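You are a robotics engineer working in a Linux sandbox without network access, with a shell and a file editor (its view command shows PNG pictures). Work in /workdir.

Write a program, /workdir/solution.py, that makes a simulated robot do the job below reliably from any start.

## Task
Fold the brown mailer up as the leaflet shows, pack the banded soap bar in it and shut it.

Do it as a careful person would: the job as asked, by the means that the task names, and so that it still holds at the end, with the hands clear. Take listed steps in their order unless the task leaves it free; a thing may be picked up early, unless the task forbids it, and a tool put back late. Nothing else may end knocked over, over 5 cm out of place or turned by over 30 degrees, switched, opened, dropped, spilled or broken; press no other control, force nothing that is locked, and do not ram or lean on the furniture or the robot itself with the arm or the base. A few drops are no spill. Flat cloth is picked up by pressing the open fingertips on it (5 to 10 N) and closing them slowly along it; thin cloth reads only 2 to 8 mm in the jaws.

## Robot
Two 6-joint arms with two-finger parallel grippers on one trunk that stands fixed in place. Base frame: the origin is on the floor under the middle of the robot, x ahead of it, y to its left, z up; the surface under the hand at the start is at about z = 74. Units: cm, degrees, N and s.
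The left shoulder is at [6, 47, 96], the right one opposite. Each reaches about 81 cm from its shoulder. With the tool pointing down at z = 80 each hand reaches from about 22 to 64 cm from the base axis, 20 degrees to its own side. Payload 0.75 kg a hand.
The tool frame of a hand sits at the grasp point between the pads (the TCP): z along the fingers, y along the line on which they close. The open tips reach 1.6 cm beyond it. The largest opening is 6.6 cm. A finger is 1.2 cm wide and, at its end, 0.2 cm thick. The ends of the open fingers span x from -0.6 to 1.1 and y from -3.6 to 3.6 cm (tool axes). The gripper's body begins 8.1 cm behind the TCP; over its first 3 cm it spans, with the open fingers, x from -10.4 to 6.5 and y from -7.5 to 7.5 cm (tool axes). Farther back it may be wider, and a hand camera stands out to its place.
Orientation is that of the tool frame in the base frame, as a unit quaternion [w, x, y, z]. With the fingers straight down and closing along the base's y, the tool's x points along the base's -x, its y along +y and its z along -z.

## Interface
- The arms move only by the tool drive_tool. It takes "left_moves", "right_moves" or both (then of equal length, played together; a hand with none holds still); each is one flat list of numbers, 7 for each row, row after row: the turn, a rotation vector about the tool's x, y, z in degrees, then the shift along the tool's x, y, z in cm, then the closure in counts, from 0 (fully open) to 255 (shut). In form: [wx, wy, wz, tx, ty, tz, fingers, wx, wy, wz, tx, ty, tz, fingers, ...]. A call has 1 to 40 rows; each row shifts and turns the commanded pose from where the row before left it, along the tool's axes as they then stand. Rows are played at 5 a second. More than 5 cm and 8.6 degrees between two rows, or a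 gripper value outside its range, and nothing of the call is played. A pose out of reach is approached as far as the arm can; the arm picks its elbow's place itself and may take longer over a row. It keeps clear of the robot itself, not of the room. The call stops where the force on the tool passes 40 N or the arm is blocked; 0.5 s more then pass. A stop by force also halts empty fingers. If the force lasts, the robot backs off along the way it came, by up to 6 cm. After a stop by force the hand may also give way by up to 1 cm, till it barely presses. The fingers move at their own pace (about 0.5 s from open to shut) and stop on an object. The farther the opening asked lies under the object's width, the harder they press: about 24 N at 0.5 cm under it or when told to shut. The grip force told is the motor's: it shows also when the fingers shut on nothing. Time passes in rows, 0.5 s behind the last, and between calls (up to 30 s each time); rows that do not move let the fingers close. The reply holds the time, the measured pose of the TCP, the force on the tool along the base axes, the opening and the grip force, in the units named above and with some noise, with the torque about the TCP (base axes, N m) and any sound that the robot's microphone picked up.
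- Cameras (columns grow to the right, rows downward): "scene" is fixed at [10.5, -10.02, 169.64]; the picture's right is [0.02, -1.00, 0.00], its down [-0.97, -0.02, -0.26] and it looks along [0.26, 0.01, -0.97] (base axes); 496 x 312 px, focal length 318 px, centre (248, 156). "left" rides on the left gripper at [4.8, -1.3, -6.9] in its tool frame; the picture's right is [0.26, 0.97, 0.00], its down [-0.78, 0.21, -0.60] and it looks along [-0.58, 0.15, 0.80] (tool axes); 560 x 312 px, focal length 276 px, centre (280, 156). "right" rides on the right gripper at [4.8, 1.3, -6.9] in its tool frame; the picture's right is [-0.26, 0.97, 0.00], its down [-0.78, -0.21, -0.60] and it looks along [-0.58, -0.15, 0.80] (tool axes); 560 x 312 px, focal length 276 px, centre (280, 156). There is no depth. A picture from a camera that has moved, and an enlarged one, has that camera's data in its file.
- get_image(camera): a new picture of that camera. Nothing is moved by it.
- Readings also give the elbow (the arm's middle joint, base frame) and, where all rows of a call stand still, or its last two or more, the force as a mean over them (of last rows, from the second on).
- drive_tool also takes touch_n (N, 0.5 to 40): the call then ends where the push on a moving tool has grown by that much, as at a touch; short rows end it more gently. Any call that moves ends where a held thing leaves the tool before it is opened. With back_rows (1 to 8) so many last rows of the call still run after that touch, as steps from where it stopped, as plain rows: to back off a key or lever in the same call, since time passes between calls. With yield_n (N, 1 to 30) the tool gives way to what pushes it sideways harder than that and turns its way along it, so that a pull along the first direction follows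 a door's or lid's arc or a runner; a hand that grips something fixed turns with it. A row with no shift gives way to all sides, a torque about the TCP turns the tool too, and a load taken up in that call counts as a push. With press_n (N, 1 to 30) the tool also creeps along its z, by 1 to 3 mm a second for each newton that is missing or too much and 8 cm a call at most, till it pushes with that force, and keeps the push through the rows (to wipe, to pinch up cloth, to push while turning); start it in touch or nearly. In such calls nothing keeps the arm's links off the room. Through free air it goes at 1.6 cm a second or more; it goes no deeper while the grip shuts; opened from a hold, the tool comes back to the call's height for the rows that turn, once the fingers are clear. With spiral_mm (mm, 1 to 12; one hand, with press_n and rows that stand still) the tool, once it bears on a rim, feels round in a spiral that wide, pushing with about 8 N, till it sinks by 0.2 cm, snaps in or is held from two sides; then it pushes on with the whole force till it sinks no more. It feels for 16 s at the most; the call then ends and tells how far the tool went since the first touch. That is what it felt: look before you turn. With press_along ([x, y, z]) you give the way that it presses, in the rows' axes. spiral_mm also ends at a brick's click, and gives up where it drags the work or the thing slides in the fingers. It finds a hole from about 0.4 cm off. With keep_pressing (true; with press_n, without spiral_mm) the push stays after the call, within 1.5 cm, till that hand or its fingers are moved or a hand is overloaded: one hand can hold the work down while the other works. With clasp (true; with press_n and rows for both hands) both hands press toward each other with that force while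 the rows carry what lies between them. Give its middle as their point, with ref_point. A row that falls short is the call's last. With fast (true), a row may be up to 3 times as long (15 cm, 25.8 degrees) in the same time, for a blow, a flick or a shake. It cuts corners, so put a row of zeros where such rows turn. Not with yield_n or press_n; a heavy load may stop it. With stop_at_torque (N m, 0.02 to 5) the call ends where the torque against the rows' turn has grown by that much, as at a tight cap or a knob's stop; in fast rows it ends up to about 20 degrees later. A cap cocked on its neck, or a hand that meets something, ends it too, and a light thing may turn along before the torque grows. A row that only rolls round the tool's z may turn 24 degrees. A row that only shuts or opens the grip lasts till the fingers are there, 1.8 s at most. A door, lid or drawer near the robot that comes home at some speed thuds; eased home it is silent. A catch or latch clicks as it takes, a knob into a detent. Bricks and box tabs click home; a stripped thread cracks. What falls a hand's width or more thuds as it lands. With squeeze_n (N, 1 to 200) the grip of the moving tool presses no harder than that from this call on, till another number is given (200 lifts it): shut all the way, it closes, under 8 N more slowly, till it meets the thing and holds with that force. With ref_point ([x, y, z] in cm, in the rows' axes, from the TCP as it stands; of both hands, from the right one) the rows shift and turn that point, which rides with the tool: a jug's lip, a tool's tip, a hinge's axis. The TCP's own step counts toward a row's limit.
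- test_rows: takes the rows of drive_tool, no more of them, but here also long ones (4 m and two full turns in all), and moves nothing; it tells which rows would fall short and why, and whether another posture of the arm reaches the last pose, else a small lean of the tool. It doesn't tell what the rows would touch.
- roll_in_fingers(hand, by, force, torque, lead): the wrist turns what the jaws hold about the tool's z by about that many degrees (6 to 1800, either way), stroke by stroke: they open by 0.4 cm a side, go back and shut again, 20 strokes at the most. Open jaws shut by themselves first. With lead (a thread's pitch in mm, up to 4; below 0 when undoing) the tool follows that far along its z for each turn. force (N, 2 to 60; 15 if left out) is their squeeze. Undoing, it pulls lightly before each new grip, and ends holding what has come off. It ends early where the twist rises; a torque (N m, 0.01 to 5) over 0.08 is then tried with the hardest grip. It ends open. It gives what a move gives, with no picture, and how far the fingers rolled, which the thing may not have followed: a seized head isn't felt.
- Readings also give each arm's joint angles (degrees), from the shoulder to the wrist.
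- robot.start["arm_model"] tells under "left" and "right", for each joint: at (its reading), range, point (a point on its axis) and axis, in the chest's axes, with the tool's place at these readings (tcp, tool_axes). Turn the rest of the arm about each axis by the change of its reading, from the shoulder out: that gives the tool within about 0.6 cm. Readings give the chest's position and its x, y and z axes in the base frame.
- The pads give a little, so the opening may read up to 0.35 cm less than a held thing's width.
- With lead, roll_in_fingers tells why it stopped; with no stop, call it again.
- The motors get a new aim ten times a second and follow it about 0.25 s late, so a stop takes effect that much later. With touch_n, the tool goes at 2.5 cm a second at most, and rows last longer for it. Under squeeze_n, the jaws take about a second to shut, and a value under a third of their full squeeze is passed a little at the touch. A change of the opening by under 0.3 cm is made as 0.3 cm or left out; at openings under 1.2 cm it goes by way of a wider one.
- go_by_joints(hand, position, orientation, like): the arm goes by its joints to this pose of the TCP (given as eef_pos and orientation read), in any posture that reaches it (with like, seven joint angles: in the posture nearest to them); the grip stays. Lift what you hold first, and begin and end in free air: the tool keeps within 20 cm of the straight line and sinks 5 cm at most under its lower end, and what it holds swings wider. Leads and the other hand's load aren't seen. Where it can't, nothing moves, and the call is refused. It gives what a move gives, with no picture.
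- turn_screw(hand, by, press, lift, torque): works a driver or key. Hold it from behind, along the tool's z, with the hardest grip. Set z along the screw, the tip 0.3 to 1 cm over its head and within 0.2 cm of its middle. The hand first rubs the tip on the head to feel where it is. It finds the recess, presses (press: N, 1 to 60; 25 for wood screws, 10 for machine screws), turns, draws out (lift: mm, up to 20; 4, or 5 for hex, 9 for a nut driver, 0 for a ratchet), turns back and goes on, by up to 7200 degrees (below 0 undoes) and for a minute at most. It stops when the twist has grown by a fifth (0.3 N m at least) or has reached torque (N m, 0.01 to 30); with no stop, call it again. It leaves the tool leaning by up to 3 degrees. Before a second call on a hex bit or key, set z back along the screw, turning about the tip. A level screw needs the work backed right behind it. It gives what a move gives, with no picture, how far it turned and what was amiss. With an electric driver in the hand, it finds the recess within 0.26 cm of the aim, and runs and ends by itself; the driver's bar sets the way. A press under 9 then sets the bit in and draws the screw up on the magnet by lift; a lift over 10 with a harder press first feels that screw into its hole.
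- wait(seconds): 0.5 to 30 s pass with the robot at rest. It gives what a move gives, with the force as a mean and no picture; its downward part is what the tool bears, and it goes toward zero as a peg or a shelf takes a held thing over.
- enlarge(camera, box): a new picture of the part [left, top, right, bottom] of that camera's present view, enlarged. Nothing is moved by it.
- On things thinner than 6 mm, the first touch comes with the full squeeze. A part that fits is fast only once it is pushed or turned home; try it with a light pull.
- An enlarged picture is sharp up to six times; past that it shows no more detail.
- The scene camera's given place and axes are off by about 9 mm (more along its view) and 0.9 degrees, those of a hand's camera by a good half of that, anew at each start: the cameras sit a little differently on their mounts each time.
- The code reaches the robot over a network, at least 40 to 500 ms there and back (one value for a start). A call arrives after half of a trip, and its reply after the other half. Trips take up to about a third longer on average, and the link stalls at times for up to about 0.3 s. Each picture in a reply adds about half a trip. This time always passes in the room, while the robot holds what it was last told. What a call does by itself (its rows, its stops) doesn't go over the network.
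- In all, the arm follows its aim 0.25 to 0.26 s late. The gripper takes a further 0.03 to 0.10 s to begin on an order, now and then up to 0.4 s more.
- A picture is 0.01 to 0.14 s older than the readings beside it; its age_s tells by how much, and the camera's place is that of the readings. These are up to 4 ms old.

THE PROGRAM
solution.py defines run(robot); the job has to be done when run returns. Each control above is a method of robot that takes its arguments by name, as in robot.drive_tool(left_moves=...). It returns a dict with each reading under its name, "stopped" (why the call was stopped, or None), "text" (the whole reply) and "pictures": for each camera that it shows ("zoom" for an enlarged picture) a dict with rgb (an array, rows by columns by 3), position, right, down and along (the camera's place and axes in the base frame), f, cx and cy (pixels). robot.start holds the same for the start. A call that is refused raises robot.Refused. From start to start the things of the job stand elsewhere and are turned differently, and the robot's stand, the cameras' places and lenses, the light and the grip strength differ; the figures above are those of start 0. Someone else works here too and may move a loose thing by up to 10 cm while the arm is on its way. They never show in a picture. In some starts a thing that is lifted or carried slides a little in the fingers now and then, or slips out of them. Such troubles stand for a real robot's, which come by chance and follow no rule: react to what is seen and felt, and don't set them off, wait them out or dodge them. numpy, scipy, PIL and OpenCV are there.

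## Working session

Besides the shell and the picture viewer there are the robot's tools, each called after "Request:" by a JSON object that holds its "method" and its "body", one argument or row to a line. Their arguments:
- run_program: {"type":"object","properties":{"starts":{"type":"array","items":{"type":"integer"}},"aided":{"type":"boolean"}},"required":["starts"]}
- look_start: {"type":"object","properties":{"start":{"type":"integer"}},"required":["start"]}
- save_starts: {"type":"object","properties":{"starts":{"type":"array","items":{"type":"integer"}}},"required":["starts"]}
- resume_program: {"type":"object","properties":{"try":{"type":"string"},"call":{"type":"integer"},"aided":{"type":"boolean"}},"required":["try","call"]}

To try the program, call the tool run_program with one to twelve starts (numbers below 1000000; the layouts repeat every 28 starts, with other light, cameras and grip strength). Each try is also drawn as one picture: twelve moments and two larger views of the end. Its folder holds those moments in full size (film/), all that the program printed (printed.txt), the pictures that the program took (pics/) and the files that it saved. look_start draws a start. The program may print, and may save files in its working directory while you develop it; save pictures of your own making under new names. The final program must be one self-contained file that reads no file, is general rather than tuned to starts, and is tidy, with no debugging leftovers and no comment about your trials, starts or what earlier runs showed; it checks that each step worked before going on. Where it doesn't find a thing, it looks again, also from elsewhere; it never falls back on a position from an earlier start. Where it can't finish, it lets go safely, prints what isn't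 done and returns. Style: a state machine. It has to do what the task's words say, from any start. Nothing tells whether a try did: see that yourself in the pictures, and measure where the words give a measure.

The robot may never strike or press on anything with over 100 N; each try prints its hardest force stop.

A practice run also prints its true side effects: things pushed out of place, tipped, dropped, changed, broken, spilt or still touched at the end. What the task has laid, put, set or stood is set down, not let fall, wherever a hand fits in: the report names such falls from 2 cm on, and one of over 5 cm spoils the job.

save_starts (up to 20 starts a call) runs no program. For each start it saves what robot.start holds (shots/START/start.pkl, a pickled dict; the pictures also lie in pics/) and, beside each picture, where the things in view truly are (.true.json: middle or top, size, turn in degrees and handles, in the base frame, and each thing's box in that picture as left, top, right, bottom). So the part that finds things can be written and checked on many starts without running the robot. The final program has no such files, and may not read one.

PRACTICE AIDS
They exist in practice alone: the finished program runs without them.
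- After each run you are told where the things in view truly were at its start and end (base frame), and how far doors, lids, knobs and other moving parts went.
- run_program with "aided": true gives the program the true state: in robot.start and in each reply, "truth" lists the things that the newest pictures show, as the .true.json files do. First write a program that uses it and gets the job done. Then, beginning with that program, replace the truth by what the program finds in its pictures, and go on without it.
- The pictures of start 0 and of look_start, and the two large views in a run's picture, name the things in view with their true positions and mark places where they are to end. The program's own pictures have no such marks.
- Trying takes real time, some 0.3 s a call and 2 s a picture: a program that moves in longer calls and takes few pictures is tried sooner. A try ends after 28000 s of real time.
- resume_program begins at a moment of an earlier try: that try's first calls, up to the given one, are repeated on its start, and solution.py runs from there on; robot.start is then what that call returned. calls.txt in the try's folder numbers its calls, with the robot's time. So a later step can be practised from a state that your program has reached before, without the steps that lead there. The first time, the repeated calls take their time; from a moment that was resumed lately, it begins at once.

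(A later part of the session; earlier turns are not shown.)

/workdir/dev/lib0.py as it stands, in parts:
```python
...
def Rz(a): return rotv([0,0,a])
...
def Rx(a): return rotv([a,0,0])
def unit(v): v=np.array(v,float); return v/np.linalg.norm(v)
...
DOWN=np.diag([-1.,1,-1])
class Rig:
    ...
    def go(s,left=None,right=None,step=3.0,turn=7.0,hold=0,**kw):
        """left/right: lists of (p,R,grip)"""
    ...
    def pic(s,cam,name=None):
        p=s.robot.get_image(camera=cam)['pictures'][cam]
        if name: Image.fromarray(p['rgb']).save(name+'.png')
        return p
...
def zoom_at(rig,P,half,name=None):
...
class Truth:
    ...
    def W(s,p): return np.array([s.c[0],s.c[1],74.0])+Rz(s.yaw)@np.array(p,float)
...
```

Request:
{"method": "run_program", "body": {
  "starts": [5],
  "aided": true
}}

```text
start 5: the program ran to its end; ended at 35 s after 33 calls; force stops 0; side effects: order box is still touched; picture: runs/009_start5/film.png
truly, at the start (base frame, cm): brown mailer middle [32.4, -4.2, 74.1], turned -85.0 degrees; banded soap bar middle [46.8, -27.5, 75.5], turned 14.0 degrees; brown mailer inside top [32.8, -4.1, 74.3], turned -85.0 degrees; brown mailer left outer wall middle [31.4, 7.4, 74.1], turned to -0.0 degrees (shut 90.0, open 0.0); brown mailer left wall top middle [31.1, 10.5, 74.1], turned to -0.0 degrees (shut 90.0, open 0.0); brown mailer left back ear middle [39.2, 7.2, 74.1], turned to 0.0 degrees (shut 90.0, open 0.0); brown mailer left inner wall middle [30.8, 13.5, 74.1], turned to -0.0 degrees (shut 90.0, open 0.0); brown mailer left front ear middle [23.7, 5.9, 74.1], turned to -0.0 degrees (shut 90.0, open 0.0); guest soap middle [44.8, -37.0, 76.7], turned -93.0 degrees; brown mailer back wall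 middle [40.3, -3.5, 74.1], turned to -0.0 degrees (shut 90.0, open 0.0); guest soap middle [38.8, -37.0, 76.7], turned -88.0 degrees; brown mailer left lid wing middle [47.2, 6.8, 74.1], turned to 0.0 degrees (shut 90.0, open 0.0); brown mailer front wall middle [24.5, -4.8, 74.1], turned to 0.0 degrees (shut 90.0, open 0.0); guest soap middle [32.8, -37.0, 76.7], turned -92.0 degrees; brown mailer lid middle [48.0, -2.8, 74.1], turned to -0.0 degrees (shut 90.0, open 0.0); brown mailer right inner wall middle [33.9, -21.8, 74.1], turned to -0.0 degrees (shut 90.0, open 0.0)
truly, at the end (base frame, cm): brown mailer middle [32.7, -3.8, 74.1], turned -85.0 degrees; banded soap bar middle [46.8, -27.5, 75.5], turned 14.0 degrees; brown mailer inside top [33.1, -3.7, 74.3], turned -85.0 degrees; brown mailer left inner wall middle [31.2, 13.9, 74.2], turned to -0.0 degrees (shut 90.0, open 0.0); brown mailer left wall top middle [31.5, 10.9, 74.2], turned to -0.0 degrees (shut 90.0, open 0.0); brown mailer right outer wall middle [33.7, -15.3, 74.2], turned to 0.0 degrees (shut 90.0, open 0.0); brown mailer left outer wall middle [31.7, 7.8, 74.1], turned to 0.0 degrees (shut 90.0, open 0.0); brown mailer back wall middle [40.6, -3.1, 74.1], turned to 0.0 degrees (shut 90.0, open 0.0); brown mailer right back ear middle [41.3, -13.8, 74.2], turned to 0.0 degrees (shut 90.0, open 0.0); brown mailer right wall top middle [33.9, -18.4, 74.2], turned to -0.0 degrees (shut 90.0, open 0.0); brown mailer front wall middle [24.9, -4.4, 74.2], turned to 0.0 degrees (shut 90.0, open 0.0); brown mailer left back ear middle [39.5, 7.6, 74.2], turned to 0.0 degrees (shut 90.0, open 0.0); brown mailer right front ear middle [25.9, -15.1, 74.2], turned to 0.0 degrees (shut 90.0, open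 0.0); brown mailer right inner wall middle [34.2, -21.4, 74.2], turned to -0.0 degrees (shut 90.0, open 0.0); brown mailer left front ear middle [24.1, 6.3, 74.2], turned to 0.0 degrees (shut 90.0, open 0.0); brown mailer right lid wing middle [49.2, -12.1, 74.2], turned to 0.0 degrees (shut 90.0, open 0.0)
truly, parts that move: brown mailer left outer wall turns from 90 (shut) to 0 (open) degrees: -0 at the start, -0 to -0 on the way, 0 at the end; brown mailer left wall top turns from 90 (shut) to 0 (open) degrees: -0 at the start, -0 to -0 on the way, -0 at the end; brown mailer left back ear turns from 90 (shut) to 0 (open) degrees: 0 at the start, 0 to 0 on the way, 0 at the end; brown mailer left inner wall turns from 90 (shut) to 0 (open) degrees: -0 at the start, -0 to -0 on the way, -0 at the end; brown mailer left front ear turns from 90 (shut) to 0 (open) degrees: -0 at the start, -0 to -0 on the way, 0 at the end; brown mailer back wall turns from 90 (shut) to 0 (open) degrees: -0 at the start, -0 to -0 on the way, 0 at the end; brown mailer left lid wing turns from 90 (shut) to 0 (open) degrees: 0 at the start, 0 to 0 on the way, 0 at the end; brown mailer front wall turns from 90 (shut) to 0 (open) degrees: 0 at the start, 0 to 0 on the way, 0 at the end
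  dsc 0.42 [33.67 14.48 77.87] [-0.6  1.   4.7]
  dsc 0.34 [33.61 14.47 77.64] [-2.   2.2  5.3]
  dsc 0.36 [33.58 14.48 77.51] [-2.1  3.5  5. ]
  dsc 0.48 [33.59 14.46 77.48] [-1.7  2.4  5.8]
  dsc 0.45 [33.58 14.48 77.3 ] [-1.6  2.7  4.8]
  dsc 0.52 [33.59 14.43 77.22] [0.  0.3 4.8]
  dsc 0.52 [33.6  14.45 77.07] [-1.5  0.6  5. ]
  dsc 0.53 [33.55 14.46 76.93] [-2.1  2.4  5.1]
  dsc 0.58 [33.57 14.44 76.83] [-1.7  2.8  5.7]
up l pos [33.49 14.4  76.81] err [ 0.11 -0.08  0.06] rot [-0.52 -0.13  0.33] F [ 1.4 -0.2 -3.2] gap 6.61 q [45.3, 28.6, 0.0, 112.7, 21.0, 28.1, 32.9]
a M [32.7 -3.8 74.1] 5.0 0 Lbe=0 Lfe=0 Liw=-0 Llidwing=0 Low=0 Lwt=-0 Rbe=0 Rfe=0 Riw=-0 Row=0 Rwt=-0 bw=0 fw=0
CMD {'left': [[33.375, 14.483, 76.75], [-0.13537, 3.10052, -0.40819], 0.0], 'right': [[33.217, -8.947, 74.586], [0.13142, -3.01006, -0.80654], 255.0]}
sq l pos [33.37 14.49 76.78] err [-0.01  0.01  0.03] rot [-0.2   0.18 -0.05] F [ 0.5 -1.3 -0.5] gap 0.0 q [45.3, 28.6, 0.0, 112.7, 20.8, 28.7, 32.8]
0.0
b M [32.7 -3.8 74.1] 5.0 0 Lbe=0 Lfe=0 Liw=-0 Low=0 Lwt=-0 Rbe=0 Rfe=0 Riw=-0 Rlidwing=0 Row=0 Rwt=-0 bw=0 fw=0
   tip [32.6  17.35 74.37] [-1.8  1.1 -7.1] [-0.12  0.24 -0.49] 0.0 0.1
c0 M [32.7 -3.8 74.1] 5.0 0 Lbe=0 Lfe=0 Liw=-0 Low=0 Lwt=-0 Rbe=0 Rfe=0 Riw=-0 Rlidwing=0 Row=0 Rwt=-0 bw=0 fw=0
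   tip [32.5  17.39 74.72] [-0.6  0.  -9.6] [-0.21  0.37 -0.66] 0.0 0.1
c1 M [32.7 -3.8 74.1] 5.0 0 Lbe=0 Lfe=0 Liw=-0 Low=0 Lwt=-0 Rbe=0 Rfe=0 Riw=-0 Rlidwing=0 Row=0 Rwt=-0 bw=0 fw=0
   tip [32.56 17.29 75.22] [-0.7 -0.3 -9.9] [-0.16  0.37 -0.66] 0.0 0.1
c2 M [32.7 -3.8 74.1] 5.0 0 Lbe=0 Lfe=0 Liw=-0 Low=0 Lwt=-0 Rbe=0 Rfe=0 Riw=-0 Rlidwing=0 Row=0 Rwt=-0 bw=0 fw=0
   tip [32.59 17.25 75.75] [-1.2  0.2 -8.9] [-0.14  0.43 -0.63] 0.0 0.0
c3 M [32.7 -3.8 74.1] 5.0 0 Lbe=0 Lfe=0 Liw=-0 Low=0 Lwt=-0 Rbe=0 Rfe=0 Riw=-0 Rlidwing=0 Row=0 Rwt=-0 bw=0 fw=0
   tip [32.54 17.15 76.18] [ 0.1  0.3 -9.1] [-0.2   0.42 -0.7 ] 0.0 0.1
c4 M [32.7 -3.8 74.1] 5.0 0 Lbe=0 Lfe=0 Liw=-0 Low=0 Lwt=-0 Rbe=0 Rfe=0 Riw=-0 Rlidwing=0 Row=0 Rwt=-0 bw=0 fw=0
d M [32.7 -3.8 74.1] 5.0 0 Lbe=0 Lfe=0 Liw=-0 Low=0 Lwt=-0 Rbe=0 Rfe=0 Riw=-0 Rlidwing=0 Row=0 Rwt=-0 bw=0 fw=0
CMD {'left': [[33.419, 13.985, 79.25], [-0.13537, 3.10052, -0.40819], 255.0], 'right': [[33.217, -8.947, 74.586], [0.13142, -3.01006, -0.80654], 255.0]}
```

```bash
cd /workdir; cat > dev/e4.py <<'E'
import pickle
def run(robot):
    g=Rig(robot); T=Truth(g); rng=np.random.default_rng(1); log=[]
    def rec(h,pic=False,kind=''):
        d=dict(h=h,kind=kind,cmd=[np.array(g.cmd[h][0]),np.array(g.cmd[h][1])],r={k:v for k,v in g.last.items() if k.startswith(h+'_')})
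        if pic: d['pic']=g.pic(h)
        log.append(d)
    park={'left':[30,32,100],'right':[30,-36,100]}
    g.go(left=[(park['left'],DOWN,0)],right=[(park['right'],DOWN,0)])
    sc=[zoom_at(g,T.W([7,0,0]),22)]
    for h,sg in(('left',1),('right',-1)):
        n=0
        while n<36:
            tilt=rng.uniform(0,60); az=rng.uniform(-50,50); roll=rng.uniform(-100,100)
            R=Rz(az)@Rx(-sg*tilt)@Rz(-az+roll)@DOWN
            tgt=T.W([rng.uniform(-2,12),rng.uniform(-8,8)+sg*3,0])
            view=R@unit([-0.45,0.1*sg,0.85]); cam=R@np.array([4.8,-1.3*sg,-6.9])
            if view[2]>-0.45: continue
            dist=rng.uniform(17,28)
            p=tgt-view*dist-cam
            pts=np.array([p+R@np.array(v) for v in([0,4,2],[0,-4,2],[-11,7.5,-9],[-11,-7.5,-9],[7,7.5,-8],[7,-7.5,-8],[-12,0,-14],[0,0,-22])])
            if pts[:,2].min()<79 or pts[:,0].min()<20 or pts[:,0].max()>58: continue
            n+=1
            g.go(**{h:[(g.cmd[h][0]+[0,0,4],None,0),(p+[0,0,4],R,0)]}); rec(h,kind='big')
            d=unit(rng.normal(size=3))
            g.go(**{h:[(p+d*2+[0,0,1],R,0)]}); rec(h,kind='mid')
            g.go(**{h:[(p,R,0)]},hold=2); rec(h,True,'fin')
            if n%4==0:
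                for k in range(6):
                    g.go(**{h:[(g.cmd[h][0]+d*0.25,None,0)]}); rec(h,k in(1,5),'small')
        g.go(**{h:[(g.cmd[h][0]+[0,0,6],None,0),(park[h],DOWN,0)]})
    pickle.dump(dict(log=log,start=robot.start,sc=sc),open('log.pkl','wb'))
E
cat dev/lib0.py dev/e4.py > solution.py
```

```text
(no output)
```

Request:
{"method": "run_program", "body": {
  "starts": [5,6,8],
  "aided": true
}}

```text
start 5: the program ran to its end; ended at 542 s after 436 calls; force stops 0; side effects: none; picture: runs/010_start5/film.png
truly, at the start (base frame, cm): brown mailer middle [32.4, -4.2, 74.1], turned -85.0 degrees; banded soap bar middle [46.8, -27.5, 75.5], turned 14.0 degrees; brown mailer inside top [32.8, -4.1, 74.3], turned -85.0 degrees; brown mailer left outer wall middle [31.4, 7.4, 74.1], turned to -0.0 degrees (shut 90.0, open 0.0); brown mailer left wall top middle [31.1, 10.5, 74.1], turned to -0.0 degrees (shut 90.0, open 0.0); brown mailer left back ear middle [39.2, 7.2, 74.1], turned to 0.0 degrees (shut 90.0, open 0.0); brown mailer left inner wall middle [30.8, 13.5, 74.1], turned to -0.0 degrees (shut 90.0, open 0.0); brown mailer left front ear middle [23.7, 5.9, 74.1], turned to -0.0 degrees (shut 90.0, open 0.0); guest soap middle [44.8, -37.0, 76.7], turned -93.0 degrees; brown mailer back wall middle [40.3, -3.5, 74.1], turned to -0.0 degrees (shut 90.0, open 0.0); guest soap middle [38.8, -37.0, 76.7], turned -88.0 degrees; brown mailer left lid wing middle [47.2, 6.8, 74.1], turned to 0.0 degrees (shut 90.0, open 0.0); brown mailer front wall middle [24.5, -4.8, 74.1], turned to 0.0 degrees (shut 90.0, open 0.0); guest soap middle [32.8, -37.0, 76.7], turned -92.0 degrees; brown mailer lid middle [48.0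, -2.8, 74.1], turned to -0.0 degrees (shut 90.0, open 0.0); brown mailer right inner wall middle [33.9, -21.8, 74.1], turned to -0.0 degrees (shut 90.0, open 0.0)
truly, at the end (base frame, cm): brown mailer middle [32.4, -4.2, 74.1], turned -85.0 degrees; banded soap bar middle [46.8, -27.5, 75.5], turned 14.0 degrees; brown mailer inside top [32.8, -4.1, 74.3], turned -85.0 degrees; brown mailer right lid wing middle [48.9, -12.5, 74.1], turned to 0.0 degrees (shut 90.0, open 0.0); brown mailer right back ear middle [41.0, -14.2, 74.1], turned to 0.0 degrees (shut 90.0, open 0.0); brown mailer right inner wall middle [33.9, -21.8, 74.1], turned to -0.0 degrees (shut 90.0, open 0.0); brown mailer right wall top middle [33.6, -18.8, 74.1], turned to -0.0 degrees (shut 90.0, open 0.0); brown mailer right outer wall middle [33.4, -15.7, 74.1], turned to -0.0 degrees (shut 90.0, open 0.0); guest soap middle [44.8, -37.0, 76.7], turned -93.0 degrees; brown mailer lid middle [48.0, -2.8, 74.1], turned to -0.0 degrees (shut 90.0, open 0.0); guest soap middle [38.8, -37.0, 76.7], turned -88.0 degrees; brown mailer back wall middle [40.3, -3.5, 74.1], turned to -0.0 degrees (shut 90.0, open 0.0); brown mailer tuck flap middle [55.3, -2.2, 74.1], turned to -0.0 degrees (shut 90.0, open 0.0); guest soap middle [32.8, -37.0, 76.7], turned -92.0 degrees; brown mailer right front ear middle [25.6, -15.5, 74.1], turned to -0.0 degrees (shut 90.0, open 0.0); guest soap middle [26.8, -37.0, 76.7], turned -87.0 degrees
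truly, parts that move: brown mailer left outer wall turns from 90 (shut) to 0 (open) degrees: -0 at the start, -0 to -0 on the way, -0 at the end; brown mailer left wall top turns from 90 (shut) to 0 (open) degrees: -0 at the start, -0 to -0 on the way, -0 at the end; brown mailer left back ear turns from 90 (shut) to 0 (open) degrees: 0 at the start, 0 to 0 on the way, 0 at the end; brown mailer left inner wall turns from 90 (shut) to 0 (open) degrees: -0 at the start, -0 to -0 on the way, -0 at the end; brown mailer left front ear turns from 90 (shut) to 0 (open) degrees: -0 at the start, -0 to -0 on the way, -0 at the end; brown mailer back wall turns from 90 (shut) to 0 (open) degrees: -0 at the start, -0 to -0 on the way, -0 at the end; brown mailer left lid wing turns from 90 (shut) to 0 (open) degrees: 0 at the start, 0 to 0 on the way, 0 at the end; brown mailer front wall turns from 90 (shut) to 0 (open) degrees: 0 at the start, 0 to 0 on the way, 0 at the end

start 6: the program ran to its end; ended at 552 s after 436 calls; force stops 0; side effects: none; picture: runs/010_start6/film.png
truly, at the start (base frame, cm): brown mailer middle [36.9, -3.6, 74.1], turned -101.0 degrees; banded soap bar middle [39.4, -32.4, 75.5], turned 11.0 degrees; brown mailer inside top [37.2, -3.7, 74.3], turned -101.0 degrees; brown mailer left front ear middle [31.4, 8.4, 74.1], turned to -0.0 degrees (shut 90.0, open 0.0); brown mailer left outer wall middle [39.1, 7.8, 74.1], turned to -0.0 degrees (shut 90.0, open 0.0); guest soap middle [38.8, -42.0, 76.7], turned -88.0 degrees; guest soap middle [32.8, -42.0, 76.7], turned -92.0 degrees; brown mailer left wall top middle [39.7, 10.8, 74.1], turned to -0.0 degrees (shut 90.0, open 0.0); brown mailer left inner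 wall middle [40.3, 13.7, 74.1], turned to -0.0 degrees (shut 90.0, open 0.0); guest soap middle [44.8, -42.0, 76.7], turned -93.0 degrees; brown mailer front wall middle [29.1, -2.1, 74.1], turned to 0.0 degrees (shut 90.0, open 0.0); guest soap middle [26.8, -42.0, 76.7], turned -87.0 degrees; brown mailer left back ear middle [46.6, 5.4, 74.1], turned to 0.0 degrees (shut 90.0, open 0.0); brown mailer right inner wall middle [33.4, -21.0, 74.1], turned to -0.0 degrees (shut 90.0, open 0.0); brown mailer back wall middle [44.6, -5.2, 74.1], turned to -0.0 degrees (shut 90.0, open 0.0); brown mailer right wall top middle [34.0, -18.0, 74.1], turned to -0.0 degrees (shut 90.0, open 0.0)
truly, at the end (base frame, cm): brown mailer middle [36.9, -3.6, 74.1], turned -101.0 degrees; banded soap bar middle [39.4, -32.4, 75.5], turned 11.0 degrees; brown mailer inside top [37.2, -3.7, 74.3], turned -101.0 degrees; guest soap middle [32.8, -42.0, 76.7], turned -92.0 degrees; guest soap middle [26.8, -42.0, 76.7], turned -87.0 degrees; guest soap middle [38.8, -42.0, 76.7], turned -88.0 degrees; guest soap middle [44.8, -42.0, 76.7], turned -93.0 degrees; brown mailer right inner wall middle [33.4, -21.0, 74.1], turned to -0.0 degrees (shut 90.0, open 0.0); brown mailer right wall top middle [34.0, -18.0, 74.1], turned to -0.0 degrees (shut 90.0, open 0.0); brown mailer right outer wall middle [34.6, -15.0, 74.1], turned to -0.0 degrees (shut 90.0, open 0.0); brown mailer right front ear middle [27.1, -12.6, 74.1], turned to -0.0 degrees (shut 90.0, open 0.0); brown mailer right back ear middle [42.3, -15.7, 74.1], turned to 0.0 degrees (shut 90.0, open 0.0); washcloth middle [34.1, -62.7, 76.0], its own corners [[35.4, -62.5, 74.5], [42.8, -70.9, 74.5], [22.0, -62.0, 74.5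], [34.5, -48.8, 74.6]], 40% lying open; brown mailer right lid wing middle [50.3, -16.2, 74.1], turned to 0.0 degrees (shut 90.0, open 0.0); brown mailer left inner wall middle [40.3, 13.7, 74.1], turned to -0.0 degrees (shut 90.0, open 0.0); brown mailer left wall top middle [39.7, 10.8, 74.1], turned to -0.0 degrees (shut 90.0, open 0.0)
truly, parts that move: brown mailer left front ear turns from 90 (shut) to 0 (open) degrees: -0 at the start, -0 to -0 on the way, -0 at the end; brown mailer left outer wall turns from 90 (shut) to 0 (open) degrees: -0 at the start, -0 to -0 on the way, -0 at the end; brown mailer left wall top turns from 90 (shut) to 0 (open) degrees: -0 at the start, -0 to -0 on the way, -0 at the end; brown mailer left inner wall turns from 90 (shut) to 0 (open) degrees: -0 at the start, -0 to -0 on the way, -0 at the end; brown mailer front wall turns from 90 (shut) to 0 (open) degrees: 0 at the start, 0 to 0 on the way, 0 at the end; brown mailer left back ear turns from 90 (shut) to 0 (open) degrees: 0 at the start, 0 to 0 on the way, 0 at the end; brown mailer right inner wall turns from 90 (shut) to 0 (open) degrees: -0 at the start, -0 to -0 on the way, -0 at the end; brown mailer back wall turns from 90 (shut) to 0 (open) degrees: -0 at the start, -0 to -0 on the way, -0 at the end

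start 8: the program ran to its end; ended at 508 s after 436 calls; force stops 0; side effects: none; picture: runs/010_start8/film.png
truly, at the start (base frame, cm): brown mailer middle [34.1, -1.8, 74.1], turned -106.0 degrees; banded soap bar middle [29.1, -28.4, 75.5], turned 2.0 degrees; brown mailer inside top [34.5, -1.9, 74.3], turned -106.0 degrees; guest soap middle [38.8, -37.0, 76.7], turned -88.0 degrees; guest soap middle [44.8, -37.0, 76.7], turned -93.0 degrees; guest soap middle [32.8, -37.0, 76.7], turned -92.0 degrees; brown mailer left outer wall middle [37.3, 9.3, 74.1], turned to -0.0 degrees (shut 90.0, open 0.0); brown mailer left front ear middle [29.6, 10.7, 74.1], turned to -0.0 degrees (shut 90.0, open 0.0); brown mailer left wall top middle [38.2, 12.3, 74.1], turned to -0.0 degrees (shut 90.0, open 0.0); guest soap middle [26.8, -37.0, 76.7], turned -87.0 degrees; brown mailer left inner wall middle [39.0, 15.1, 74.1], turned to -0.0 degrees (shut 90.0, open 0.0); brown mailer front wall middle [26.5, 0.4, 74.1], turned to 0.0 degrees (shut 90.0, open 0.0); brown mailer left back ear middle [44.5, 6.3, 74.1], turned to 0.0 degrees (shut 90.0, open 0.0); brown mailer back wall middle [41.7, -4.1, 74.1], turned to -0.0 degrees (shut 90.0, open 0.0); brown mailer left lid wing middle [51.9, 3.0, 74.1], turned to 0.0 degrees (shut 90.0, open 0.0); brown mailer right lid wing middle [46.4, -15.5, 74.1], turned to 0.0 degrees (shut 90.0, open 0.0)
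truly, at the end (base frame, cm): brown mailer middle [34.1, -1.8, 74.1], turned -106.0 degrees; banded soap bar middle [29.1, -28.4, 75.5], turned 2.0 degrees; brown mailer inside top [34.5, -1.9, 74.3], turned -106.0 degrees; guest soap middle [26.8, -37.0, 76.7], turned -87.0 degrees; guest soap middle [32.8, -37.0, 76.7], turned -92.0 degrees; guest soap middle [38.8, -37.0, 76.7], turned -88.0 degrees; brown mailer right inner wall middle [29.1, -18.8, 74.1], turned to -0.0 degrees (shut 90.0, open 0.0); brown mailer left inner wall middle [39.0, 15.1, 74.1], turned to -0.0 degrees (shut 90.0, open 0.0); brown mailer right wall top middle [29.9, -15.9, 74.1], turned to -0.0 degrees (shut 90.0, open 0.0); brown mailer left wall top middle [38.2, 12.3, 74.1], turned to -0.0 degrees (shut 90.0, open 0.0); brown mailer right front ear middle [23.6, -9.9, 74.1], turned to -0.0 degrees (shut 90.0, open 0.0); brown mailer right outer wall middle [30.8, -13.0, 74.1], turned to -0.0 degrees (shut 90.0, open 0.0); guest soap middle [44.8, -37.0, 76.7], turned -93.0 degrees; brown mailer left outer wall middle [37.3, 9.3, 74.1], turned to -0.0 degrees (shut 90.0, open 0.0); washcloth middle [34.1, -57.7, 76.0], its own corners [[35.4, -57.5, 74.5], [42.8, -65.9, 74.5], [22.0, -57.0, 74.5], [34.5, -43.8, 74.6]], 40% lying open; brown mailer left front ear middle [29.6, 10.7, 74.1], turned to -0.0 degrees (shut 90.0, open 0.0)
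truly, parts that move: brown mailer left outer wall turns from 90 (shut) to 0 (open) degrees: -0 at the start, -0 to -0 on the way, -0 at the end; brown mailer left front ear turns from 90 (shut) to 0 (open) degrees: -0 at the start, -0 to -0 on the way, -0 at the end; brown mailer left wall top turns from 90 (shut) to 0 (open) degrees: -0 at the start, -0 to -0 on the way, -0 at the end; brown mailer left inner wall turns from 90 (shut) to 0 (open) degrees: -0 at the start, -0 to -0 on the way, -0 at the end; brown mailer front wall turns from 90 (shut) to 0 (open) degrees: 0 at the start, 0 to 0 on the way, 0 at the end; brown mailer left back ear turns from 90 (shut) to 0 (open) degrees: 0 at the start, 0 to 0 on the way, 0 at the end; brown mailer back wall turns from 90 (shut) to 0 (open) degrees: -0 at the start, -0 to -0 on the way, -0 at the end; brown mailer left lid wing turns from 90 (shut) to 0 (open) degrees: 0 at the start, 0 to 0 on the way, 0 at the end
```

```bash
ls /workdir/runs
```

```text
002_start1
003_start1
004_start0
005_start0
006_start5
007_start5
008_start5
009_start5
010_start5
010_start6
010_start8
```

```bash
cd /workdir; cat > dev/kin.py <<'E'
import numpy as np
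from scipy.spatial.transform import Rotation as Rot
def rod(w):
    t=np.sqrt(w@w)
    if t<1e-12: return np.eye(3)
    x,y,z=w/t; K=np.array([[0,-z,y],[z,0,-x],[-y,x,0]])
    return np.eye(3)+np.sin(t)*K+(1-np.cos(t))*K@K
def rlog(R): return Rot.from_matrix(R).as_rotvec()
def quatR(q): return Rot.from_quat([q[1],q[2],q[3],q[0]]).as_matrix()
USED=[0,1,3,4,5,6]
class Kin:
    def __init__(s,start,h):
        m=start['arm_model'][h]
        s.q0=np.array(m['at'])[USED]; a=np.array(m['axis'])[USED]; s.ax=a/np.linalg.norm(a,axis=1)[:,None]
        s.pt=np.array(m['point'])[USED]+[0,0,96]; s.p0=np.array(m['tcp'])+[0,0,96]
        s.R0=Rot.from_matrix(np.array(m['tool_axes']).T).as_matrix()
    def chain(s,q):
        R=np.eye(3); t=np.zeros(3); ax=[]; pt=[]
        for j in range(6):
            ax.append(R@s.ax[j]); pt.append(R@s.pt[j]+t)
            Q=rod(s.ax[j]*np.radians(q[j]-s.q0[j])); t=t+R@(s.pt[j]-Q@s.pt[j]); R=R@Q
        return R@s.p0+t,R@s.R0,np.array(ax),np.array(pt)
    def fk(s,q): return s.chain(q)[:2]
    def jac(s,q):
        p,R,ax,pt=s.chain(q); return np.vstack([np.cross(ax,p-pt).T,ax.T])
    def ik(s,p,R,q,n=30):
        q=np.array(q,float)
        for i in range(n):
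            p1,R1,ax,pt=s.chain(q); e=np.r_[p-p1,20*rlog(R@R1.T)]
            if e@e<1e-8: break
            J=np.vstack([np.cross(ax,p1-pt).T,20*ax.T]); d=np.linalg.solve(J.T@J+1e-2*np.eye(6),J.T@e)
            q+=np.degrees(d*min(1,0.4/max(np.abs(d).max(),1e-9)))
        return q
E
cat > dev/an1.py <<'E'
import pickle,sys; sys.path.insert(0,'/workdir/dev')
from kin import *
np.set_printoptions(precision=2,suppress=True,linewidth=200)
D=pickle.load(open(f'/workdir/runs/010_start{sys.argv[1]}/log.pkl','rb'))
for h in('left','right'):
    K=Kin(D['start'],h); prev=None; n=0
    for d in D['log']:
        if d['h']!=h: continue
        r=d['r']; q=np.array(r[h+'_joint angles'])[USED]; p=np.array(r[h+'_eef_pos']); R=quatR(r[h+'_orientation'])
        pf,Rf=K.fk(q); qm=K.ik(p,R,q); qc=K.ik(*d['cmd'],q)
        W=np.r_[np.array(r[h+'_ft_force']),np.array(r[h+'_torque'])*100]
        tau=K.jac(qm).T@W/100
        n+=1
        if n<int(sys.argv[2]): print(d['kind'].ljust(5),'fk',pf-p,'dq',(qc-prev) if prev is not None else '', 'lag',qc-qm,'tau',tau,'perr',p-d['cmd'][0])
        prev=qc
    break
E
python3 dev/an1.py 5 40
```

```text
big   fk [ 0.03 -0.03  0.06] dq  lag [-0.34  0.55 -0.5   1.01 -0.29 -1.46] tau [ 0.06 -0.24  2.73  0.04  1.67 -0.06] perr [-0.27  0.14  0.18]
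mid   fk [-0.01 -0.05  0.02] dq [ 0.36 -0.05  5.42 -4.07 -5.12  4.6 ] lag [-0.08  0.55  0.31  0.17 -0.29 -0.6 ] tau [-0.49 -2.35 -1.83 -0.07 -0.39  0.07] perr [ 0.11 -0.21  0.62]
fin   fk [-0.   -0.    0.02] dq [-0.36  4.82 -4.18 -0.05 -0.69 -0.2 ] lag [-0.39  0.65 -0.79  0.7   0.18 -1.13] tau [-0.21 -0.87  2.41  0.1   1.44  0.03] perr [-0.4   0.06  0.2 ]
big   fk [-0.02 -0.04  0.  ] dq [  6.74   3.53 -28.45  17.3   52.79  70.52] lag [ 0.07  0.62 -0.64  0.55  0.45 -0.05] tau [-0.15  0.96  4.21 -0.17  2.73 -0.03] perr [0.17 0.2  0.23]
mid   fk [-0.04 -0.02  0.03] dq [-1.86  4.26  0.29  0.06 -4.54 -1.89] lag [-0.17  0.68 -0.13  0.51 -0.26 -0.53] tau [-0.08 -0.36  1.49 -0.14  1.5  -0.03] perr [-0.01  0.04  0.54]
fin   fk [ 0.06 -0.01  0.02] dq [ 1.86 -1.36  2.72 -0.06 -1.37  1.87] lag [-0.03 -0.58  0.04  0.48  0.06 -0.16] tau [ 0.14 -0.29 -3.71  0.   -2.54 -0.01] perr [ 0.08  0.13 -0.49]
big   fk [-0.02  0.02 -0.02] dq [ -1.56   9.67 -39.99   9.68  24.6   41.48] lag [-0.08  0.22  0.14  0.22 -0.47  0.21] tau [ 0.4   2.38  4.84 -0.26  4.26  0.02] perr [-0.06  0.11  0.27]
mid   fk [-0.06  0.01 -0.03] dq [ 2.05  0.03  5.88 -0.2  -6.18  1.02] lag [ 0.05 -0.01  1.59  0.21 -1.01  0.07] tau [ 0.02 -2.66 -1.59  0.24 -0.1  -0.01] perr [ 0.18 -0.09  0.84]
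fin   fk [ 0.02 -0.01  0.02] dq [-2.05 -0.72  3.03  0.32 -1.93 -2.44] lag [ 0.2  -0.47  0.61  0.27 -0.59 -0.17] tau [-0.68 -1.96 -3.97 -0.09 -2.97 -0.  ] perr [ 0.25  0.14 -0.16]
big   fk [-0.03 -0.01  0.04] dq [ -7.34  18.35 -31.45   4.33  14.44  39.55] lag [-5.61  4.45  0.48  3.32 -4.88 28.56] tau [-0.08  0.53 -0.11 -0.16 -0.66  0.01] perr [-8.1   3.92  2.9 ]
mid   fk [0.06 0.04 0.05] dq [ -0.78  13.13 -23.04   0.89   9.78   2.  ] lag [ -4.68  26.74 -45.5    4.21  18.49  34.61] tau [-1.09 -1.68 -4.7  -0.16 -4.54  0.04] perr [-6.69  3.54  2.65]
fin   fk [ 0.02  0.03 -0.05] dq [  0.77 -17.63  38.94  -0.86 -20.75  -4.89] lag [-5.31  4.89  0.17  3.37 -3.57 28.05] tau [ 0.79  2.88  5.05 -0.01  4.69  0.01] perr [-7.6   3.59  3.61]
small fk [0.03 0.03 0.07] dq [-0.09 -0.1  -0.    0.05  0.12 -0.06] lag [-5.41  4.8   0.14  3.41 -3.42 27.99] tau [ 0.97  1.52  2.92  0.14  2.79 -0.  ] perr [-7.55  3.36  3.52]
small fk [ 0.05  0.01 -0.03] dq [-0.1  -0.35  0.5   0.04 -0.13 -0.13] lag [-5.3   4.76 -0.08  3.44 -3.29 27.97] tau [-0.16 -2.36 -2.78  0.2  -2.07  0.03] perr [-7.38  3.3   3.38]
small fk [-0.06 -0.01  0.01] dq [-0.1  -0.74  1.3   0.04 -0.58 -0.24] lag [-5.09  4.11  0.05  3.47 -3.55 28.23] tau [-0.56 -2.78 -4.32  0.12 -3.65  0.06] perr [-7.19  3.42  2.76]
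small fk [ 0.02  0.01 -0.03] dq [-0.1  -0.25  0.3   0.05 -0.07 -0.1 ] lag [-5.07  3.86  0.13  3.52 -3.66 28.27] tau [-0.49 -1.54 -4.39  0.1  -4.62  0.01] perr [-7.07  3.31  2.56]
small fk [-0.04  0.02  0.01] dq [-0.11 -0.54  0.8   0.31 -2.2  -0.01] lag [-5.04  3.36  0.36  3.82 -5.7  28.46] tau [-1.34 -1.63 -5.23 -0.19 -5.5   0.02] perr [-6.97  3.25  2.22]
small fk [0.01 0.02 0.01] dq [ -0.08  22.11 -44.74   0.28  23.81   5.74] lag [ -4.9   25.95 -45.8    4.21  18.79  34.48] tau [-1.71 -1.27 -5.31 -0.31 -5.78 -0.01] perr [-6.79  3.29  1.85]
big   fk [ 0.02  0.03 -0.05] dq [-10.69 -42.48  75.92  21.   -35.41 -51.69] lag [  0.66   0.02   5.3    4.52 -15.03  29.09] tau [-2.79  0.75 -4.03 -0.23 -4.57 -0.02] perr [-1.57  3.1   1.96]
mid   fk [-0.   -0.04 -0.02] dq [-0.2  -2.03  6.52  1.06 -3.49 -3.04] lag [  1.41  -0.21   5.81   5.26 -15.89  29.31] tau [-1.17  1.48 -1.35 -0.22 -2.17  0.01] perr [-1.06  3.44  2.01]
fin   fk [-0.03  0.02  0.  ] dq [ 0.2   4.3  -2.68  0.42 -1.4  -0.91] lag [  0.67   1.09   6.15   5.73 -16.35  28.24] tau [ 1.47  0.6   3.77 -0.5   3.41 -0.01] perr [-1.48  3.02  3.32]
big   fk [-0.01 -0.03  0.01] dq [  1.2    5.02 -11.92  10.82   8.41  -4.25] lag [ -0.78   3.37   2.38   7.92 -19.16  24.7 ] tau [ 2.39  0.99  3.99 -0.76  3.46 -0.03] perr [-4.13  4.81  2.94]
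mid   fk [-0.02  0.    0.03] dq [-0.81  4.98 -0.31  1.08 -2.47 -4.23] lag [ -1.31   0.71   7.61   8.82 -20.88  22.03] tau [ 2.    0.82  3.69 -0.54  3.92  0.03] perr [-3.73  3.6   3.21]
fin   fk [-0.    0.01  0.02] dq [ 0.81 -2.6   3.72  0.35 -1.33 -0.37] lag [ -0.52  -0.27   6.21   9.28 -20.26  23.26] tau [-2.95  0.2  -4.32  0.26 -4.58  0.02] perr [-3.27  4.26  1.55]
big   fk [ 0.03 -0.02  0.03] dq [  3.82  -4.2   -1.39 -33.08  10.2  -14.02] lag [ 0.39  5.73 -5.26  6.23  0.11 32.74] tau [-0.74 -0.05 -4.25  0.18 -3.61  0.03] perr [0.55 2.97 2.09]
mid   fk [ 0.03 -0.02 -0.  ] dq [ 0.42 -1.77  5.88  0.26 -4.05 -0.82] lag [ 0.84  4.98 -3.89  6.72 -0.87 33.07] tau [-0.26 -0.2  -4.93  0.26 -3.89  0.01] perr [1.05 3.19 2.04]
fin   fk [ 0.01  0.03 -0.03] dq [-0.42  4.12 -2.35  0.12 -1.57 -0.93] lag [ 0.48  6.01 -2.99  6.86 -1.55 32.26] tau [1.06 1.33 4.43 0.01 3.42 0.01] perr [1.13 2.68 3.53]
big   fk [-0.02 -0.01 -0.01] dq [  6.21  29.52 -72.68 -16.54  40.29  65.89] lag [ -2.37  39.27 -69.22   3.97  39.06  30.72] tau [-0.05  2.17  4.29  0.18  2.71  0.01] perr [-3.09  2.52  3.4 ]
mid   fk [0.05 0.03 0.05] dq [ -0.78 -11.43  32.13  -0.02 -20.66  -0.98] lag [ -2.26  23.01 -36.73   4.12  22.94  30.12] tau [0.43 1.05 3.99 0.26 3.29 0.02] perr [-2.35  1.6   3.97]
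fin   fk [0.06 0.02 0.05] dq [ 0.78 -2.36  3.14 -0.02 -0.78  0.78] lag [ -1.74  21.23 -36.03   3.99  22.93  30.74] tau [ 0.08 -0.69 -5.3   0.01 -4.22  0.02] perr [-2.15  2.22  2.37]
small fk [-0.03 -0.02  0.02] dq [-0.1   0.18  0.07  0.   -0.25 -0.1 ] lag [ -1.83  21.38 -35.85   3.97  22.72  30.64] tau [ 0.21  0.31 -3.16  0.13 -2.77  0.05] perr [-2.23  2.14  2.63]
small fk [-0.02 -0.01  0.02] dq [-0.1   0.19  0.05  0.   -0.24 -0.1 ] lag [ -1.94  21.57 -35.8    3.95  22.59  30.54] tau [-0.1   0.31 -0.96  0.02 -0.82  0.01] perr [-2.33  2.08  2.86]
small fk [-0.02  0.   -0.01] dq [-0.1   0.2   0.04  0.   -0.23 -0.1 ] lag [ -2.07  21.87 -35.92   4.04  22.64  30.37] tau [0.05 1.68 1.63 0.15 0.86 0.02] perr [-2.41  2.01  3.11]
small fk [-0.05  0.   -0.03] dq [-0.1   0.21  0.02  0.   -0.23 -0.1 ] lag [ -2.12  22.01 -35.3    3.98  22.24  30.31] tau [-0.28  1.89  3.98  0.06  2.77  0.01] perr [-2.39  1.84  3.6 ]
small fk [0.03 0.01 0.04] dq [-0.1   0.22  0.    0.   -0.22 -0.1 ] lag [ -2.21  22.26 -35.41   4.04  22.46  30.18] tau [-0.14  1.22  4.3   0.08  3.4   0.04] perr [-2.42  1.75  3.82]
small fk [-0.01  0.02 -0.05] dq [-0.1   0.22 -0.01  0.   -0.21 -0.1 ] lag [ -2.28  22.13 -35.13   4.04  22.31  30.11] tau [0.32 1.06 4.12 0.22 3.39 0.01] perr [-2.43  1.64  3.87]
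big   fk [-0.03 -0.01  0.03] dq [-11.94  -8.33  27.79  49.91  -9.89 -41.76] lag [ -1.79  -3.4   16.52  12.11 -23.11  19.31] tau [ 2.42  1.14  3.69 -0.42  4.09  0.05] perr [-1.71  3.67  3.14]
mid   fk [ 0.01 -0.   -0.01] dq [-1.94  1.1   2.85  0.02 -1.1  -4.27] lag [ -1.73  -8.51  27.29  11.86 -26.73  15.34] tau [ 3.03  1.59  3.63  0.11  4.28 -0.  ] perr [-0.48  2.63  3.51]
fin   fk [-0.01  0.01  0.02] dq [ 1.94  2.36 -1.66  0.57 -1.86  0.61] lag [ -1.5   -4.97  19.35  12.98 -24.22  17.74] tau [ 0.77  0.81  1.01 -0.    0.98  0.02] perr [-1.12  3.46  2.98]
```

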